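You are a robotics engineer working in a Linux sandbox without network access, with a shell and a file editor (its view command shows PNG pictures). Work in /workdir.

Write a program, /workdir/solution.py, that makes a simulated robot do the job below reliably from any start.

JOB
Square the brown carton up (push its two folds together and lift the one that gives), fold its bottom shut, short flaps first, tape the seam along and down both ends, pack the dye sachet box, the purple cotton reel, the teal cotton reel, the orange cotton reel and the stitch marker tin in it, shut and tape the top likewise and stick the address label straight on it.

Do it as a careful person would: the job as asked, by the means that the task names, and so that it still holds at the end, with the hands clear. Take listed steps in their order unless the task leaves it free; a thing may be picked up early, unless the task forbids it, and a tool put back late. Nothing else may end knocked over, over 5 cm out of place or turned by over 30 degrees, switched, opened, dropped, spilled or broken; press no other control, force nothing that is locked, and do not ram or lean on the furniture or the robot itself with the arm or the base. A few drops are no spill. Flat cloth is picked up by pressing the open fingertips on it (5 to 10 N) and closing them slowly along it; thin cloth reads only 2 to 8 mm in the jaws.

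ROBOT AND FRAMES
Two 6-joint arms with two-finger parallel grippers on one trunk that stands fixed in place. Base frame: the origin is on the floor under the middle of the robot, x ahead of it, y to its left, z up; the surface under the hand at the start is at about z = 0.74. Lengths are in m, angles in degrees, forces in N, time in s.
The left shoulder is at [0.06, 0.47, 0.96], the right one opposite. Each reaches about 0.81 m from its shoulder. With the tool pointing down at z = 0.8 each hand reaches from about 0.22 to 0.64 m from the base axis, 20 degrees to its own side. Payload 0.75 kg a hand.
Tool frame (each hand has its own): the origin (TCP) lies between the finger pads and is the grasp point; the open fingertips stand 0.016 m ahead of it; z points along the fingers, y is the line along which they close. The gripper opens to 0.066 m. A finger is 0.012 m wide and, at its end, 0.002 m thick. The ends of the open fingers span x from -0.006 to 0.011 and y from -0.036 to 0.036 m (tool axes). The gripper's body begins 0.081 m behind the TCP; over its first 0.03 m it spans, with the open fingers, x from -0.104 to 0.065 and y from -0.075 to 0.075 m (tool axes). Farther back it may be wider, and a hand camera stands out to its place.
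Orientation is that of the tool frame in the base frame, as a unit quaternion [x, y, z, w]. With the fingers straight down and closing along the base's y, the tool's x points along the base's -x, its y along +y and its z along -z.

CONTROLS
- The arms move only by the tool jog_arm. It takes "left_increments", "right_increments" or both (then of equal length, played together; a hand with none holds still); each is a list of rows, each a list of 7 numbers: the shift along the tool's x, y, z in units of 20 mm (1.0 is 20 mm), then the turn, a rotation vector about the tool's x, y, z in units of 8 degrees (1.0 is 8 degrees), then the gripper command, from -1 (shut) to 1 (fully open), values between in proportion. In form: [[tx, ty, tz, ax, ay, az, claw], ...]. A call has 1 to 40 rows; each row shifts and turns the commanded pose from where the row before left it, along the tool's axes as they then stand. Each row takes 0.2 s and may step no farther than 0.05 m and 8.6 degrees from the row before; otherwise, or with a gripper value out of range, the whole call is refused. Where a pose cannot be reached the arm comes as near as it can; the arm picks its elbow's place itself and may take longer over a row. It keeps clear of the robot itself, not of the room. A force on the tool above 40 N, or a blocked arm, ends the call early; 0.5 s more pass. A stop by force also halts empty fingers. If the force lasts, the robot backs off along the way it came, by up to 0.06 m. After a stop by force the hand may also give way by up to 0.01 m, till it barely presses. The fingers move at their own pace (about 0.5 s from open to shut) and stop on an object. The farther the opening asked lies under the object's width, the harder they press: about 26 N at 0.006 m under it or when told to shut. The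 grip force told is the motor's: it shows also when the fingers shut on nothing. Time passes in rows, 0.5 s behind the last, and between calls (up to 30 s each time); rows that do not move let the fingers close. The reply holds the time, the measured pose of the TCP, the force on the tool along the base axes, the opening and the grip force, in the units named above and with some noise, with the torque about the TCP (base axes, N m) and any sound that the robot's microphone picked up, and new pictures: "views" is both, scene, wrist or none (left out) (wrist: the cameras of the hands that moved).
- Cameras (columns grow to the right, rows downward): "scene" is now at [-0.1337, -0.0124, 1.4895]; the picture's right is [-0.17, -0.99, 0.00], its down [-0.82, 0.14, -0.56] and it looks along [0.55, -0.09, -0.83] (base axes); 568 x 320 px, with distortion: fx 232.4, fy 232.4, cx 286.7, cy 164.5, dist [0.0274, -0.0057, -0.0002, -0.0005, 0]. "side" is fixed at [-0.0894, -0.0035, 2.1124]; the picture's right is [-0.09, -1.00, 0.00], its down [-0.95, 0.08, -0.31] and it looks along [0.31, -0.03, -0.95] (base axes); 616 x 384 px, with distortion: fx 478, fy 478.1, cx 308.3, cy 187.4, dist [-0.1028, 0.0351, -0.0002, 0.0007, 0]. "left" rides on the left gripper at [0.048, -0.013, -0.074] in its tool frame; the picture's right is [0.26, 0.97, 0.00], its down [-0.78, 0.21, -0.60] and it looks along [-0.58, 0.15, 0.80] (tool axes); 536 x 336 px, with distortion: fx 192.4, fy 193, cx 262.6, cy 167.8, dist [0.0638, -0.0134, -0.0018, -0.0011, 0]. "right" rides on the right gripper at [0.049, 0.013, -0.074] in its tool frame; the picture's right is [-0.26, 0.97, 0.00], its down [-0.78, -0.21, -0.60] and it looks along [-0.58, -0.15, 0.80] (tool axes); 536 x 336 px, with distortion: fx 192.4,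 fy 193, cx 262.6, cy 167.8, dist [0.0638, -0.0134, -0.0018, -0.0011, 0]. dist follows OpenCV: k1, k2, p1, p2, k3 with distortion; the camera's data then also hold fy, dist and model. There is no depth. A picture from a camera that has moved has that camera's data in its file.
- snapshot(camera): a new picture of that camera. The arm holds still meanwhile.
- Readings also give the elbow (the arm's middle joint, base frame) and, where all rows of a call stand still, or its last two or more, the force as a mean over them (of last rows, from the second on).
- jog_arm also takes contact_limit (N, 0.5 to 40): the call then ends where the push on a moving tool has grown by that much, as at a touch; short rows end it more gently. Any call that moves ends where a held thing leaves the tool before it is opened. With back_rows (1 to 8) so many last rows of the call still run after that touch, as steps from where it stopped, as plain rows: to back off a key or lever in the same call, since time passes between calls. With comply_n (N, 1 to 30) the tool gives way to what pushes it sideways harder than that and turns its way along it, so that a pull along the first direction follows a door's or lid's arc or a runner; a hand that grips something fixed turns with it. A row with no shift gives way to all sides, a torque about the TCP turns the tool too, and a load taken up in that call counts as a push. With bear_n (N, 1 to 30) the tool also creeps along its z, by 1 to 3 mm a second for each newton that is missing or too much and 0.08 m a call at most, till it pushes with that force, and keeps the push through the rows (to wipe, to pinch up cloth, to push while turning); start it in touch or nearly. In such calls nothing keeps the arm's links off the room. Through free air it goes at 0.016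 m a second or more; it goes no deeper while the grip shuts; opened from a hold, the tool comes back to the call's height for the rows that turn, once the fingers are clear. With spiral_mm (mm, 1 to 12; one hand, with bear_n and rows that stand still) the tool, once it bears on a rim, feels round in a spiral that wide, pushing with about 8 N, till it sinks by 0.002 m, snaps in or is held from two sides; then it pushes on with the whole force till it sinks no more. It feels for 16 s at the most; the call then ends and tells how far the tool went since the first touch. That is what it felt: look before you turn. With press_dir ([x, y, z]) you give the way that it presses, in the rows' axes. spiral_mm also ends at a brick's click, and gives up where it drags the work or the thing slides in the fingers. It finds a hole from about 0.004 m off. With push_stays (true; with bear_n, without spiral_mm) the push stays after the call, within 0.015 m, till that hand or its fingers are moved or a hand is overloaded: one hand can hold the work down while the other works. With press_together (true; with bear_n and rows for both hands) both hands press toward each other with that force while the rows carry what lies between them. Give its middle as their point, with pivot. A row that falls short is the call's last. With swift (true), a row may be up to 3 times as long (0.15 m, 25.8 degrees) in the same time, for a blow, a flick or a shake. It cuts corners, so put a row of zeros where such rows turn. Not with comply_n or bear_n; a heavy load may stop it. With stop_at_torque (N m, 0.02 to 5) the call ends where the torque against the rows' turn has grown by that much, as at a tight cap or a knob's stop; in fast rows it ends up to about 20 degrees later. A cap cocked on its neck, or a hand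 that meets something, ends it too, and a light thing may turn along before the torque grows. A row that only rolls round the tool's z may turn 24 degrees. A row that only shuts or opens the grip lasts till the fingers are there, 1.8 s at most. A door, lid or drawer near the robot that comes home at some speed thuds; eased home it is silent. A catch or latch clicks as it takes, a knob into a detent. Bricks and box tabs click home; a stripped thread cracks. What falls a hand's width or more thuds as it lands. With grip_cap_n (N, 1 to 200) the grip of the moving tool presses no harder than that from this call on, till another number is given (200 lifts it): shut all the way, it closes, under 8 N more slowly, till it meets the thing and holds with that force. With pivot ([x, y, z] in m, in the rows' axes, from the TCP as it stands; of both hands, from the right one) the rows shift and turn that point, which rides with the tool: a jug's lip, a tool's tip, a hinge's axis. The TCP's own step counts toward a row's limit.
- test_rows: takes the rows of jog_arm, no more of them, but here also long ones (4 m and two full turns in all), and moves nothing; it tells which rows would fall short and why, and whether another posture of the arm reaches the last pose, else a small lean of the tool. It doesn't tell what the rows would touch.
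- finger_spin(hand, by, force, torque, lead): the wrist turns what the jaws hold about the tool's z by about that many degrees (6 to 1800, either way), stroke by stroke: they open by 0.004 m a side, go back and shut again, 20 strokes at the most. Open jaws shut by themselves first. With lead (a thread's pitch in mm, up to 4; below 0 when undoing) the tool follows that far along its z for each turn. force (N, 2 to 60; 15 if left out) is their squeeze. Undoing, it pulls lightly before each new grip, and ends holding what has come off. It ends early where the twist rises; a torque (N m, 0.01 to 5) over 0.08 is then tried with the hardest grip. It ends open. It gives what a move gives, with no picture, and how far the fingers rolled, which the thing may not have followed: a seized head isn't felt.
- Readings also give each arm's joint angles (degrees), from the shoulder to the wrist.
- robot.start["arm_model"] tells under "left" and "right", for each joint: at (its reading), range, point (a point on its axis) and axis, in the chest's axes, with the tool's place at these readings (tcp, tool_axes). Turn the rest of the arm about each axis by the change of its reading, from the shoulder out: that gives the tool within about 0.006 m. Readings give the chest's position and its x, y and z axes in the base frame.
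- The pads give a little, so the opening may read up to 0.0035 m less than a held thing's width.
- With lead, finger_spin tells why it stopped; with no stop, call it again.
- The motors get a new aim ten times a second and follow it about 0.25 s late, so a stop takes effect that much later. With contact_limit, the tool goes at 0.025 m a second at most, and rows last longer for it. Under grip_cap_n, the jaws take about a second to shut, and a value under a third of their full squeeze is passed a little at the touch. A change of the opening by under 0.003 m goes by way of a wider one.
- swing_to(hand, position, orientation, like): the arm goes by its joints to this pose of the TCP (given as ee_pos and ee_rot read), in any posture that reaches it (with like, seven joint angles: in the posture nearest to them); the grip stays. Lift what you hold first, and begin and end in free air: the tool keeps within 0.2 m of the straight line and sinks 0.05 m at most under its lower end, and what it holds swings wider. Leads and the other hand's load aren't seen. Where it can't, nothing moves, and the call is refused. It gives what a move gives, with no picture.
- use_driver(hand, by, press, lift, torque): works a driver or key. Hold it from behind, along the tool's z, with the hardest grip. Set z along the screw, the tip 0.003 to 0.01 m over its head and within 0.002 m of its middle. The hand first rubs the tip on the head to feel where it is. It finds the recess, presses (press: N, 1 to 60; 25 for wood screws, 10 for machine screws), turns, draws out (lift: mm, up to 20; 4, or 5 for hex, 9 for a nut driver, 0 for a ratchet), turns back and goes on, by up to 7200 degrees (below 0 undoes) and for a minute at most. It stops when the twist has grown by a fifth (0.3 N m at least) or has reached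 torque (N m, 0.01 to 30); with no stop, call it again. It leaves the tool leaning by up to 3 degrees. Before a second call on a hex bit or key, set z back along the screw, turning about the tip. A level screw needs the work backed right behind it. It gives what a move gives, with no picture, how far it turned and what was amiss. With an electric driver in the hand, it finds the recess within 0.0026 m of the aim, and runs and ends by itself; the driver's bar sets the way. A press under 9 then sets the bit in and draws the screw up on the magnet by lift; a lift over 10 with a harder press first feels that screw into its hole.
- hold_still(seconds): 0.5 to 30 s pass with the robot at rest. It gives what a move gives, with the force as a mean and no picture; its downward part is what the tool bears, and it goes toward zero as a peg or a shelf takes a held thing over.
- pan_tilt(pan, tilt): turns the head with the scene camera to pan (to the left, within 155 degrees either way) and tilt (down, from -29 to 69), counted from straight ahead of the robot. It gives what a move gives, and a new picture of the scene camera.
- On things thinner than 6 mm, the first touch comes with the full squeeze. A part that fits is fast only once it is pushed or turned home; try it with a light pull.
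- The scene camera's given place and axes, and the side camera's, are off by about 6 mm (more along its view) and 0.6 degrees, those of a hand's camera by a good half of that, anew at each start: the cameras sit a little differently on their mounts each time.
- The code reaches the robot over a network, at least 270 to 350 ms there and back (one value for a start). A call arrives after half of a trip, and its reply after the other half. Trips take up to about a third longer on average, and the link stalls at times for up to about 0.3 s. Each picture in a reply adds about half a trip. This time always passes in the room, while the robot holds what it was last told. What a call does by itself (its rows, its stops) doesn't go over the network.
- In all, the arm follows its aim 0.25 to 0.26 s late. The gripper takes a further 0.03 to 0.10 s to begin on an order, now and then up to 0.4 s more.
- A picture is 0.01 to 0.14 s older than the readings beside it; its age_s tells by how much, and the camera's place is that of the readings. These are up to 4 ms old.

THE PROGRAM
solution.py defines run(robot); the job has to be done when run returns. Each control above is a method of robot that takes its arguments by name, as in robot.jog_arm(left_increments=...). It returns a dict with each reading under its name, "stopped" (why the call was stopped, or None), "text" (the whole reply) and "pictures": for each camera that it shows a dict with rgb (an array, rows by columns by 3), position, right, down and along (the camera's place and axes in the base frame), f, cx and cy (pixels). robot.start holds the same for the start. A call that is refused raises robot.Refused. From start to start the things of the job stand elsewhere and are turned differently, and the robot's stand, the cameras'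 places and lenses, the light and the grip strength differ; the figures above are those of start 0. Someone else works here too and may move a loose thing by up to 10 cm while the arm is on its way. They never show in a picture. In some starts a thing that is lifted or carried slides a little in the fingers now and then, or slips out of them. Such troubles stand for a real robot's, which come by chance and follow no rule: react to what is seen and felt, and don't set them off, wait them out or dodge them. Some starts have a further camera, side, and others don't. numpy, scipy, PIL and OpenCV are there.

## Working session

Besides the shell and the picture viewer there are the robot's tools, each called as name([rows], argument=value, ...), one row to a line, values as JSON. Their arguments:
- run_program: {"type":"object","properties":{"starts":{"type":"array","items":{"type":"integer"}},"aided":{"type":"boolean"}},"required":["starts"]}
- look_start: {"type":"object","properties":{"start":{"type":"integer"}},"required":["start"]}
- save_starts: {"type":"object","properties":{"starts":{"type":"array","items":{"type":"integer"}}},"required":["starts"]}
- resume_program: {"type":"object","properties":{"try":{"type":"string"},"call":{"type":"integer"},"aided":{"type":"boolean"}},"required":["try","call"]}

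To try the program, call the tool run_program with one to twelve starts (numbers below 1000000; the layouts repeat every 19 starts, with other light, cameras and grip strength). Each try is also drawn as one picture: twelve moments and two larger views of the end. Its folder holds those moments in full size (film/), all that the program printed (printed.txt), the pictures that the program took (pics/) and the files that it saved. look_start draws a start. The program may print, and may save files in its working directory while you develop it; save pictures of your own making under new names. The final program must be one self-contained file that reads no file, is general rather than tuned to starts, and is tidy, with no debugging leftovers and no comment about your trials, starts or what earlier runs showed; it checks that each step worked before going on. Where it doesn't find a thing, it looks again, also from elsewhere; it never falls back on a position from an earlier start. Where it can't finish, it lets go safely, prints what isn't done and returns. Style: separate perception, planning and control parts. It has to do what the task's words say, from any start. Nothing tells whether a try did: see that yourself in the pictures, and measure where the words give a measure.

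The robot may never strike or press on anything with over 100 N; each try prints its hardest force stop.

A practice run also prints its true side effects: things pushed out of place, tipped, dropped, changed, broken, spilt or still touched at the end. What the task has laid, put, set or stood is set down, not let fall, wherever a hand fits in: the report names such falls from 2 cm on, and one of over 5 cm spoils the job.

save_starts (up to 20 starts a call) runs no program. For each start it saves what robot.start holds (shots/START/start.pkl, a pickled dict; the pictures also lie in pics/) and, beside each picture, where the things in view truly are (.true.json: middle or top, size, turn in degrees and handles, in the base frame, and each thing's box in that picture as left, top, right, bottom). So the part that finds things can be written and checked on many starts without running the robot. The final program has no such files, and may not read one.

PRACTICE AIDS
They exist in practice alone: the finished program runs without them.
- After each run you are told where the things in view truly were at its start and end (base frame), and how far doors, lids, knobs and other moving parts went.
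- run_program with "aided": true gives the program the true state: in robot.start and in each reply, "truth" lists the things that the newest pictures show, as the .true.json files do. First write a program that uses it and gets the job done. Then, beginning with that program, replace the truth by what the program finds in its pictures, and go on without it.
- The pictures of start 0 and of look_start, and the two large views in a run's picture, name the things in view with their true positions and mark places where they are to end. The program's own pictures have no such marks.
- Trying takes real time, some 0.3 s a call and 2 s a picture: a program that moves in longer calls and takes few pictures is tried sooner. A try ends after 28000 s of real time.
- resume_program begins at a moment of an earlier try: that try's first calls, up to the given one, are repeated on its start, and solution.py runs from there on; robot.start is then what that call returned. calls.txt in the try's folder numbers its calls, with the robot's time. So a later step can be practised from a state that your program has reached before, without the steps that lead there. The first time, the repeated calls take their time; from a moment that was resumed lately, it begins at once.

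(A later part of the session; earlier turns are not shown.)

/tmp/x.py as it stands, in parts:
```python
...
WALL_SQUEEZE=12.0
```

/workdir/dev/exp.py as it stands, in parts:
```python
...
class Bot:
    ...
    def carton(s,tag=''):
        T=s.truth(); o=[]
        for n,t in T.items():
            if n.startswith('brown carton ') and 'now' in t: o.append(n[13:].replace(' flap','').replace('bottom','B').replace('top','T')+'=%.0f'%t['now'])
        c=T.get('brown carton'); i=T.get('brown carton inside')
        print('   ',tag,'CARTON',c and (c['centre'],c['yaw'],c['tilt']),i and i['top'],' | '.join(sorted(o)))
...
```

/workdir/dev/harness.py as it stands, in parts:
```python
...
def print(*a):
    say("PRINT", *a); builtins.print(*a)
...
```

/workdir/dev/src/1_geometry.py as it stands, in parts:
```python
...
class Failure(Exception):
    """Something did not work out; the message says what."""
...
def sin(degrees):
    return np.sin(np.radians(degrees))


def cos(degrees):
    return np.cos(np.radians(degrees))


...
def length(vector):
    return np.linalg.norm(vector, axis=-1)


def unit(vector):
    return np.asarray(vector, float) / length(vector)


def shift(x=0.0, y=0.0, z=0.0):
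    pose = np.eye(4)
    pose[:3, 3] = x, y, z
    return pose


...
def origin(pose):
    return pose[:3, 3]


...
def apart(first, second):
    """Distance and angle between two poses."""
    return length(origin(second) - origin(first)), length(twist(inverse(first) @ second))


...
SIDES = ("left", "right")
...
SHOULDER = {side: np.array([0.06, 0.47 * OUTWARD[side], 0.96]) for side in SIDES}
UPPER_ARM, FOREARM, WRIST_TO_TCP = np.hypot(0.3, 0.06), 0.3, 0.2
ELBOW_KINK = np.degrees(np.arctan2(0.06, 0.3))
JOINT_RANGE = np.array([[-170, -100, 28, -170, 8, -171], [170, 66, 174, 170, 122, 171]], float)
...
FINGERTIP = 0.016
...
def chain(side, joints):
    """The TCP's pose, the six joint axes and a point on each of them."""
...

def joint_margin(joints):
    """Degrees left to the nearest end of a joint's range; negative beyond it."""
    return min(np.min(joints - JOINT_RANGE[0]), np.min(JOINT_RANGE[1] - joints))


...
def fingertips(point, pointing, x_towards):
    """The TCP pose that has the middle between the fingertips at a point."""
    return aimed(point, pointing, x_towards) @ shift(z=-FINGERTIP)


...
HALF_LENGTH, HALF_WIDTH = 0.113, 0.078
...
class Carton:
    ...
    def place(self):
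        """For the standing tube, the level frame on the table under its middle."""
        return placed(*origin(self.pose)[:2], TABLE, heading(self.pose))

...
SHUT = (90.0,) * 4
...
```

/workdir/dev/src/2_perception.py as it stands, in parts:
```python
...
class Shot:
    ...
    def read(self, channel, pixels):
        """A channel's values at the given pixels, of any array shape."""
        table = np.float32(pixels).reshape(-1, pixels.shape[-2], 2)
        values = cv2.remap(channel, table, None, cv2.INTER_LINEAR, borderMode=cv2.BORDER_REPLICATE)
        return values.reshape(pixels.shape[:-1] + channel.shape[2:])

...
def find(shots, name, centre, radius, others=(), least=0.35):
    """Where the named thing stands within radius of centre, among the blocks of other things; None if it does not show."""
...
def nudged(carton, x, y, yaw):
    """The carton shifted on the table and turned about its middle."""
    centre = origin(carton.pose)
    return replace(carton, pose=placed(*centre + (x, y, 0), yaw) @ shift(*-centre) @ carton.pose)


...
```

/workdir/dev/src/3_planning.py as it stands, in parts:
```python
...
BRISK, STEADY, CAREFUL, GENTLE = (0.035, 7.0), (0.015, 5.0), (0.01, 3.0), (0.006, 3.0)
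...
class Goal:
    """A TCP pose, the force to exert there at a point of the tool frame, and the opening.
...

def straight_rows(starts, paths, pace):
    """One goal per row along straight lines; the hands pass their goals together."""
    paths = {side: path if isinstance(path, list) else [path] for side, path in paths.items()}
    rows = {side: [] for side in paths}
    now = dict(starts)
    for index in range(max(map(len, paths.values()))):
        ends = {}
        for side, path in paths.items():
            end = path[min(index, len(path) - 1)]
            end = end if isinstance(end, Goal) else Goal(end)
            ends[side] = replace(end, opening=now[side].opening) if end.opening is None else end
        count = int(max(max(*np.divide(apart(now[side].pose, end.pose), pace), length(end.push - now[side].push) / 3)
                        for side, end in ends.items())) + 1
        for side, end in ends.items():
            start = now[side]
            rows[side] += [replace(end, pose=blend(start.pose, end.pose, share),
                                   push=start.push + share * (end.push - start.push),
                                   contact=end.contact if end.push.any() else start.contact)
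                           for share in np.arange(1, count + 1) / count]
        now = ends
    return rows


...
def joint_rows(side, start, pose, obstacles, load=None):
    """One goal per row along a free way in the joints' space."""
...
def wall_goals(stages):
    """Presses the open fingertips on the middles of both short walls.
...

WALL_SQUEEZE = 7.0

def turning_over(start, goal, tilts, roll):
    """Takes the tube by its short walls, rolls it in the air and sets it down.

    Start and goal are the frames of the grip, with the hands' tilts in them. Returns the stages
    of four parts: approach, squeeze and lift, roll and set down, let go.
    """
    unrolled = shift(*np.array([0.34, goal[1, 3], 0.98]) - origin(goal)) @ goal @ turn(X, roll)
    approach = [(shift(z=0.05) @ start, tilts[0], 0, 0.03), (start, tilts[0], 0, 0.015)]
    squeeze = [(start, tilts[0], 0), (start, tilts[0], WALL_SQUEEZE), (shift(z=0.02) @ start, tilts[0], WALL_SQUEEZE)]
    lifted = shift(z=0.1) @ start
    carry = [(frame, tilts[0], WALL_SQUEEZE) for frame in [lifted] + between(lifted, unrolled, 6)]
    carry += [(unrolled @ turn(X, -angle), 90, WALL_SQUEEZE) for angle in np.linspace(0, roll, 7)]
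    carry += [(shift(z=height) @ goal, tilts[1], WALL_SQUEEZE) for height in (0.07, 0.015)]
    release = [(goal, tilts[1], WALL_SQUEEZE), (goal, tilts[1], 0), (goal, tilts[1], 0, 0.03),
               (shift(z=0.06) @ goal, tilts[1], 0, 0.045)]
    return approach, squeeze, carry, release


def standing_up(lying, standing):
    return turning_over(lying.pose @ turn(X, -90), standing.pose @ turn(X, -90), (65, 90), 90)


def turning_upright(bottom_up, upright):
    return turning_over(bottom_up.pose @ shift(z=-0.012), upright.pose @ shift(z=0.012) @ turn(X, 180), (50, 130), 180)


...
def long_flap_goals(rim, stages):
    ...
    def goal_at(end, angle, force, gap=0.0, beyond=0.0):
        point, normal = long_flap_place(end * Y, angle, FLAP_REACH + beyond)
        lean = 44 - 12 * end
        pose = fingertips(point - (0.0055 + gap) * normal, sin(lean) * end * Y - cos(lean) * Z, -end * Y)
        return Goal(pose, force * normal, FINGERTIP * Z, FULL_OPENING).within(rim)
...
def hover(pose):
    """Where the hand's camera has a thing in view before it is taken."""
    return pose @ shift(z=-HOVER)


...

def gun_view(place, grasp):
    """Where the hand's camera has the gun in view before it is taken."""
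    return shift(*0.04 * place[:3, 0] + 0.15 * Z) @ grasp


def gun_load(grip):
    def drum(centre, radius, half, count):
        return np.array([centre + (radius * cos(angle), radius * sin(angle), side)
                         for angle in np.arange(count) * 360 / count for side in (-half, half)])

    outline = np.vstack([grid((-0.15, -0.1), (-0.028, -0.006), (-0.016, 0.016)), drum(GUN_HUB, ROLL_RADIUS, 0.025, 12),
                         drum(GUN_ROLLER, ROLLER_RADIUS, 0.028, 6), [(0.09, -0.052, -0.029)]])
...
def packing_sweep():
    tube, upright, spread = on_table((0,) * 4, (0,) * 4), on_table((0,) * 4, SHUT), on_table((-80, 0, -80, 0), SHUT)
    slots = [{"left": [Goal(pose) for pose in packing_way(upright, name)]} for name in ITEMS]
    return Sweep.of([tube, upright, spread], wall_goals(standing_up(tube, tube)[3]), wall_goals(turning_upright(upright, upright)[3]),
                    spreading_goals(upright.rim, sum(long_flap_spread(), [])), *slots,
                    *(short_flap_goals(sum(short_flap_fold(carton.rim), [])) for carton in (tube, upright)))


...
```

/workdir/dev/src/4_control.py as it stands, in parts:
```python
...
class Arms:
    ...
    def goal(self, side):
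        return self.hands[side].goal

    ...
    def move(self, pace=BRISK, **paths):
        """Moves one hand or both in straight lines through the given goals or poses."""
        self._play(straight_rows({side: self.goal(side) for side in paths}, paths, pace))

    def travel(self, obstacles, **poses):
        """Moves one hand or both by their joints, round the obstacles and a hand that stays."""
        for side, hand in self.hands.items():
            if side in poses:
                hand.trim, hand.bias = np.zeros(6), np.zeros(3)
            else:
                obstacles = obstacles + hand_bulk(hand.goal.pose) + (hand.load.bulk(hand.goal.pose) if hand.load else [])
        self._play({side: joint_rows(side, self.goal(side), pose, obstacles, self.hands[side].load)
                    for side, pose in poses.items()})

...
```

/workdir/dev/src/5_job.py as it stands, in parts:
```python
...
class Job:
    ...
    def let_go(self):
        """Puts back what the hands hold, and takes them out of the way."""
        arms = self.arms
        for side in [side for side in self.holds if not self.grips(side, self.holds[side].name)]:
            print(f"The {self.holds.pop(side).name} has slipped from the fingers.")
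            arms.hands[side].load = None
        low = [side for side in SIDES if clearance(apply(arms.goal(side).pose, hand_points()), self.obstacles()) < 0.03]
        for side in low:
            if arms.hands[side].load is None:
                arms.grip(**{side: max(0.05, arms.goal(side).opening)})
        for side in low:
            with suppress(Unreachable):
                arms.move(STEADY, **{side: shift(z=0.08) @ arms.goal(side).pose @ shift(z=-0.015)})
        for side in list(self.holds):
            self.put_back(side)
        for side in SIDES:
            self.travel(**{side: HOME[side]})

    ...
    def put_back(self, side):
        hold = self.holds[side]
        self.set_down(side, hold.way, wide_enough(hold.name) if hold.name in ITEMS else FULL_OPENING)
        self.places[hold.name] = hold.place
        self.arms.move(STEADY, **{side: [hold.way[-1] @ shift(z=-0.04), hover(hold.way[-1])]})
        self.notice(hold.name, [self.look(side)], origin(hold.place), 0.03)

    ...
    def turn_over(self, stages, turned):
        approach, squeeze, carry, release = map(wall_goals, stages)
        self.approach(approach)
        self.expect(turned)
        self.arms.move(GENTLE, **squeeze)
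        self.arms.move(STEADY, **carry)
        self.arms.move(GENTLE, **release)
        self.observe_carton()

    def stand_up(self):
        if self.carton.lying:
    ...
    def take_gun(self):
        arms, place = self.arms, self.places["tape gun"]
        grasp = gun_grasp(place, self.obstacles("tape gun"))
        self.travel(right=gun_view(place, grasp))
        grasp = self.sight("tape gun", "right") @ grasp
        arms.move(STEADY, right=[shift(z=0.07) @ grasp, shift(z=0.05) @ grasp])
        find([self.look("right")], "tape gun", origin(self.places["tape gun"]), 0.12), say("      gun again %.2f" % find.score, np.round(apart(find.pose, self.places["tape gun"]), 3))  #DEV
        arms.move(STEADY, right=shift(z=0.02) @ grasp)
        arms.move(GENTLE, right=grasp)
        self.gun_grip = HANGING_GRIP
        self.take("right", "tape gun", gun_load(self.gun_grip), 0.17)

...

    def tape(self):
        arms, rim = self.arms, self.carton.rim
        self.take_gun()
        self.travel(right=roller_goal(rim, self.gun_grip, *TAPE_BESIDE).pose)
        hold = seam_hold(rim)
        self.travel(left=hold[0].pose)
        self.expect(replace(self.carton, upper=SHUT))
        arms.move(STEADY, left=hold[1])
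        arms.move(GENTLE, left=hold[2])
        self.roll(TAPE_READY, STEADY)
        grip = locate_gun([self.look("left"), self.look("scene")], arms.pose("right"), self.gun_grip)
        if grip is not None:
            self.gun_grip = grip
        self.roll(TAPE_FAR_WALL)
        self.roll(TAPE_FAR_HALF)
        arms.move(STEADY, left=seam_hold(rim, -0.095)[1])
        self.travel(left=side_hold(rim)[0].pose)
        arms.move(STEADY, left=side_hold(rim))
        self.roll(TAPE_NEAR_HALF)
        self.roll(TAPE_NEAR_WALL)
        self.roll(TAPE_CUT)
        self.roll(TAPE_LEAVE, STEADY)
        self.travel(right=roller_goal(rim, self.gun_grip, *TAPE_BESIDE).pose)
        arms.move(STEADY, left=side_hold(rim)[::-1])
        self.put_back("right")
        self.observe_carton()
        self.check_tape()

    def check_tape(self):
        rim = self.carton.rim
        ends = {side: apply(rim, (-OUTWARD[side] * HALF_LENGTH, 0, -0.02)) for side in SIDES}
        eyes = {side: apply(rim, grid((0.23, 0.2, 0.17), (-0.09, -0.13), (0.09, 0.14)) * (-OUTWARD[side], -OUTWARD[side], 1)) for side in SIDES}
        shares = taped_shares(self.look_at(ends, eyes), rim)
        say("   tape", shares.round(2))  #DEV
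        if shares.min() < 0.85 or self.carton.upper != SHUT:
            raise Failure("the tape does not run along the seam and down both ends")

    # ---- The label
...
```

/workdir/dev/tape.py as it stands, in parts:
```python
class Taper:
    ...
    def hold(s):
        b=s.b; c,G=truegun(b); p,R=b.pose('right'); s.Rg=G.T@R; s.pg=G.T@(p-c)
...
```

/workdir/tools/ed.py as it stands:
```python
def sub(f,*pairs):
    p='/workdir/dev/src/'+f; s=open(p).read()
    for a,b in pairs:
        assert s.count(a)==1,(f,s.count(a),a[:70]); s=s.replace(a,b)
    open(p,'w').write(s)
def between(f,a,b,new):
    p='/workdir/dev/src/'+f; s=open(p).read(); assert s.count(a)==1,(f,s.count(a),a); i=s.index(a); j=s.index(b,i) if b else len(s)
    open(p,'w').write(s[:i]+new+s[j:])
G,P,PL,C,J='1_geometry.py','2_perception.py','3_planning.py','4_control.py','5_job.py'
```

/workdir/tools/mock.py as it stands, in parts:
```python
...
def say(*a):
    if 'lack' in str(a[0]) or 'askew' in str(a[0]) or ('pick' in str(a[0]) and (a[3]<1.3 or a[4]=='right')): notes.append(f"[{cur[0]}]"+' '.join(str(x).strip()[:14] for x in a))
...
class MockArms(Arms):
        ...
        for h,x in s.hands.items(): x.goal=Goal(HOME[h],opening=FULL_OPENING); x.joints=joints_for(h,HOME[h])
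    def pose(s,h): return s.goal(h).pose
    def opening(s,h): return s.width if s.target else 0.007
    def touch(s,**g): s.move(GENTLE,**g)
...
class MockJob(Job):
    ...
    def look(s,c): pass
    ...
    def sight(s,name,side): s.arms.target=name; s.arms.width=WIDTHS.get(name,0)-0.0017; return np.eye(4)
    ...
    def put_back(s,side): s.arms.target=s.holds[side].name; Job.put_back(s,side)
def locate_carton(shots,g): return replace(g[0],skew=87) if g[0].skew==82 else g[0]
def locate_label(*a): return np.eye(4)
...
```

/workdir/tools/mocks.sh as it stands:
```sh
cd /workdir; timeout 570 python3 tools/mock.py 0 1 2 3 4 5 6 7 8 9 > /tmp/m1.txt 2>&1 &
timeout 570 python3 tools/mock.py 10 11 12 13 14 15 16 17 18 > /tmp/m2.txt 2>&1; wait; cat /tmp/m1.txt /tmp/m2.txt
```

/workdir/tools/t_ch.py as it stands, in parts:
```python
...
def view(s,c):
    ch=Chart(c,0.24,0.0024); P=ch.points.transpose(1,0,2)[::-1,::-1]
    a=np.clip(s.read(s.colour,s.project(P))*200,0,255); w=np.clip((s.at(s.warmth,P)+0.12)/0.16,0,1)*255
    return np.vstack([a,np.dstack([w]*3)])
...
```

```bash
cd /workdir
cat > /tmp/e.py <<'E'
exec(open('/workdir/tools/ed.py').read())
sub(G,('''def joint_margin(joints):''','''def within_reach(side, pose):
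    """A pose, drawn a little towards the shoulder if it would stretch the arm out."""
    wrist = origin(pose) - WRIST_TO_TCP * pose[:3, 2] - SHOULDER[side]
    return shift(*-np.clip(length(wrist) - LONGEST_SPAN, 0, 0.015) * unit(wrist)) @ pose


def joint_margin(joints):'''),
('''ELBOW_KINK =''','''LONGEST_SPAN = 0.596
ELBOW_KINK ='''))
sub(PL,('''            end = end if isinstance(end, Goal) else Goal(end)
            ends[side] = replace(end, opening=now[side].opening) if end.opening is None else end
''','''            ends[side] = replace(end, opening=now[side].opening) if end.opening is None else end
'''),
('''    paths = {side: path if isinstance(path, list) else [path] for side, path in paths.items()}
    rows = {side: [] for side in paths}''','''    rows = {side: [] for side in paths}'''),
('''def straight_rows(''','''def goals_of(side, path):
    """A goal or a pose, or a list of them, as a list of goals."""
    goals = [goal if isinstance(goal, Goal) else Goal(goal) for goal in (path if isinstance(path, list) else [path])]
    return [replace(goal, pose=within_reach(side, goal.pose)) for goal in goals]


def straight_rows('''),
("WALL_SQUEEZE = 7.0","WALL_SQUEEZE = 12.0"),
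('''Returns the stages
    of four parts: approach, squeeze and lift, roll and set down, let go.''','''Returns the stages
    of five parts: approach, squeeze, lift and roll, lower, let go.'''),
('''    carry += [(shift(z=height) @ goal, tilts[1], WALL_SQUEEZE) for height in (0.07, 0.015)]
''','''    lower = [(shift(z=height) @ goal, tilts[1], WALL_SQUEEZE) for height in (0.07, 0.015)]
'''),
("    return approach, squeeze, carry, release","    return approach, squeeze, carry, lower, release"),
("wall_goals(standing_up(tube, tube)[3]), wall_goals(turning_upright(upright, upright)[3])","wall_goals(standing_up(tube, tube)[-1]), wall_goals(turning_upright(upright, upright)[-1])"),
('''        pose = fingertips(point - (0.0055 + gap) * normal, sin(lean) * end * Y - cos(lean) * Z, -end * Y)''',
'''        pose = fingertips(point - (0.0055 + gap) * normal + 0.6 * end * beyond * X, sin(lean) * end * Y - cos(lean) * Z, -end * Y)'''),
('''def gun_view(place, grasp):
    """Where the hand's camera has the gun in view before it is taken."""
    return shift(*0.04 * place[:3, 0] + 0.15 * Z) @ grasp
''','''def gun_view(place, grasp):
    """Where the hand's camera has the gun in view before it is taken."""
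    return shift(*0.04 * place[:3, 0] + 0.15 * Z) @ grasp


def way_off(name, place, grasp):
    """The poses that take the open hand from a thing to where its camera has it in view."""
    if name == "tape gun":
        return [shift(z=0.07) @ grasp, gun_view(place, grasp)]
    return [grasp @ shift(z=-0.04), hover(grasp)]
'''))
sub(C,("paths}, paths, pace))","paths}, {side: goals_of(side, path) for side, path in paths.items()}, pace))"),
("joint_rows(side, self.goal(side), pose, obstacles,","joint_rows(side, self.goal(side), within_reach(side, pose), obstacles,"))
sub(J,('''        approach, squeeze, carry, release = map(wall_goals, stages)''','''        approach, squeeze, carry, lower, release = map(wall_goals, stages)'''),
('''        self.arms.move(STEADY, **carry)
        self.arms.move(GENTLE, **release)''','''        self.arms.move(STEADY, **carry)
        if apart(*map(self.arms.pose, SIDES))[0] < 2 * (HALF_LENGTH + FINGERTIP) - 0.02:
            raise Failure("the carton has slipped from the fingers")
        self.arms.move(STEADY, **lower)
        self.arms.move(GENTLE, **release)'''),
('''        self.arms.move(STEADY, **{side: [hold.way[-1] @ shift(z=-0.04), hover(hold.way[-1])]})''',
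'''        self.arms.move(STEADY, **{side: way_off(hold.name, hold.place, hold.way[-1])})'''),
('''            with suppress(Unreachable):
                arms.move(STEADY, **{side: shift(z=0.08) @ arms.goal(side).pose @ shift(z=-0.015)})
''','''            for back in (0.015, 0.0):
                with suppress(Failure):
                    arms.move(STEADY, **{side: shift(z=0.08) @ arms.goal(side).pose @ shift(z=-back)})
                    break
'''),
('''        find([self.look("right")], "tape gun", origin(self.places["tape gun"]), 0.12), say("      gun again %.2f" % find.score, np.round(apart(find.pose, self.places["tape gun"]), 3))  #DEV
''','''        self.sight("tape gun", "right")
'''),
('''    def tape(self):
        arms, rim''','''    def tape(self):
        if self.carton.upper != SHUT or not self.is_taped():
            self.lay_tape()
            if self.carton.upper != SHUT or not self.is_taped():
                raise Failure("the tape does not run along the seam and down both ends")

    def lay_tape(self):
        arms, rim'''),
('''        self.check_tape()

    def check_tape(self):''','''
    def is_taped(self):'''),
('''        if shares.min() < 0.85 or self.carton.upper != SHUT:
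            raise Failure("the tape does not run along the seam and down both ends")
''','''        return shares.min() > 0.85
'''))
s=open('/workdir/tools/mock.py').read()
s=s.replace("def locate_carton(shots,g): return replace(g[0],skew=87) if g[0].skew==82 else g[0]",
'''NOISE=float(os.environ.get('NOISE',0)); rng=np.random.default_rng(int(os.environ.get('SEED',0))); seen=[None]
def locate_carton(shots,g):
    c=g[0]
    if c is seen[0]: return c
    u=lambda a: NOISE*a*rng.choice([-1,1])*rng.uniform(0.5,1)
    flat=c.skew<30
    c=nudged(c,u(0.007 if flat else 0.005),u(0.007 if flat else 0.005),u(3.5 if flat else 2.5))
    if not c.lying and c.upper!=SHUT: c=replace(c,upper=tuple(a+u(2.5) for a in c.upper))
    seen[0]=c; return c''')
s=s.replace("    def pose(s,h): return s.goal(h).pose\n","    def pose(s,h): return s.goal(h).pose\n")
open('/workdir/tools/mock.py','w').write(s)
E
python3 /tmp/e.py; python3 - <<'E'
exec(open('/workdir/tools/lib.py').read())
for q in (28,30,31,32,34,38): print(q,length(chain('left',np.array([0,30,q,0,50,0]))[2][3]-SHOULDER['left']).round(4))
E
NOISE=1 bash tools/mocks.sh | cut -c1-260
```

```text
28 0.5995
30 0.5979
31 0.597
32 0.5961
34 0.5941
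38 0.5896
0 rows 3208 17s [1]pick stitch marker  -45 1.2 right; [16]askew 0 [ 0.35 -0.09] True | 
1 rows 3238 19s [16]askew 0 [ 0.36 -0.15] False; [16]askew 0 [ 0.36 -0.15] False; [16]askew 0 [ 0.36 -0.15] True | 18l:hand=0
2 rows 3104 17s [16]askew 0 [ 0.36 -0.15] False; [16]askew 0 [ 0.36 -0.15] True | 18l:hand=-0
3 rows 3252 17s [1]pick stitch marker  0 4 right; [16]askew -10 [ 0.34 -0.17] False; [16]askew -10 [ 0.34 -0.17] True | 18l:hand=0
4 rows 3097 15s [16]askew -10 [ 0.35 -0.09] True | 
5 rows 3261 17s [16]askew 0 [ 0.36 -0.17] False; [16]askew 0 [ 0.36 -0.17] True | 6r:lea=-9 18l:hand=2
6 rows 3048 15s [16]askew 0 [ 0.34 -0.15] False; [16]askew 0 [ 0.34 -0.15] True | 7r:hand=3 7l:hand=4 18l:hand=2
7 rows 2978 15s [16]askew 0 [ 0.35 -0.11] True | 
8 rows 3111 15s [16]askew 0 [ 0.35 -0.1 ] True | 
9 rows 2814 15s [16]askew 0 [ 0.35 -0.1 ] True | 1l:add=-4
10 rows 3071 17s [16]askew -10 [ 0.34 -0.11] True | 
11 rows 3153 16s [16]askew 0 [ 0.34 -0.09] False; [16]askew 0 [ 0.34 -0.09] True | 7l:hand=-25 7r:hand=-6 15r:lea=2
12 rows 3170 17s [16]askew 0 [ 0.36 -0.11] False; [16]askew 0 [ 0.36 -0.13] False; [16]askew 0 [ 0.36 -0.13] True | 6r:lea=-3 18l:hand=2
13 rows 3340 16s [16]askew -40 [ 0.38 -0.19] False; [16]askew -40 [ 0.38 -0.19] True | 7l:hand=-12 18l:hand=4
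14 rows 3070 16s [16]askew 0 [ 0.35 -0.09] True | 
15 rows 2764 15s [16]askew 0 [ 0.35 -0.11] True | 6r:q=1
16 rows 3158 15s [16]askew -40 [ 0.34 -0.21] False; [16]askew -40 [ 0.34 -0.21] True | 6r:lea=3 14l:q=1 18l:hand=2
17 rows 3235 17s [8]pick purple cotton  -45 1.1 left; [16]askew 0 [ 0.35 -0.11] True | 7l:hand=-24 7r:hand=-3 8l:tea=-2
18 rows 3028 14s [8]pick dye sachet box -16 0.8 left; [16]askew 0 [ 0.35 -0.09] True | 6l:q=1 8l:base=5
```

```bash
cd /workdir; wc -l dev/src/*.py
```

```text
   375 dev/src/1_geometry.py
   493 dev/src/2_perception.py
   802 dev/src/3_planning.py
   213 dev/src/4_control.py
   542 dev/src/5_job.py
  2425 total
```

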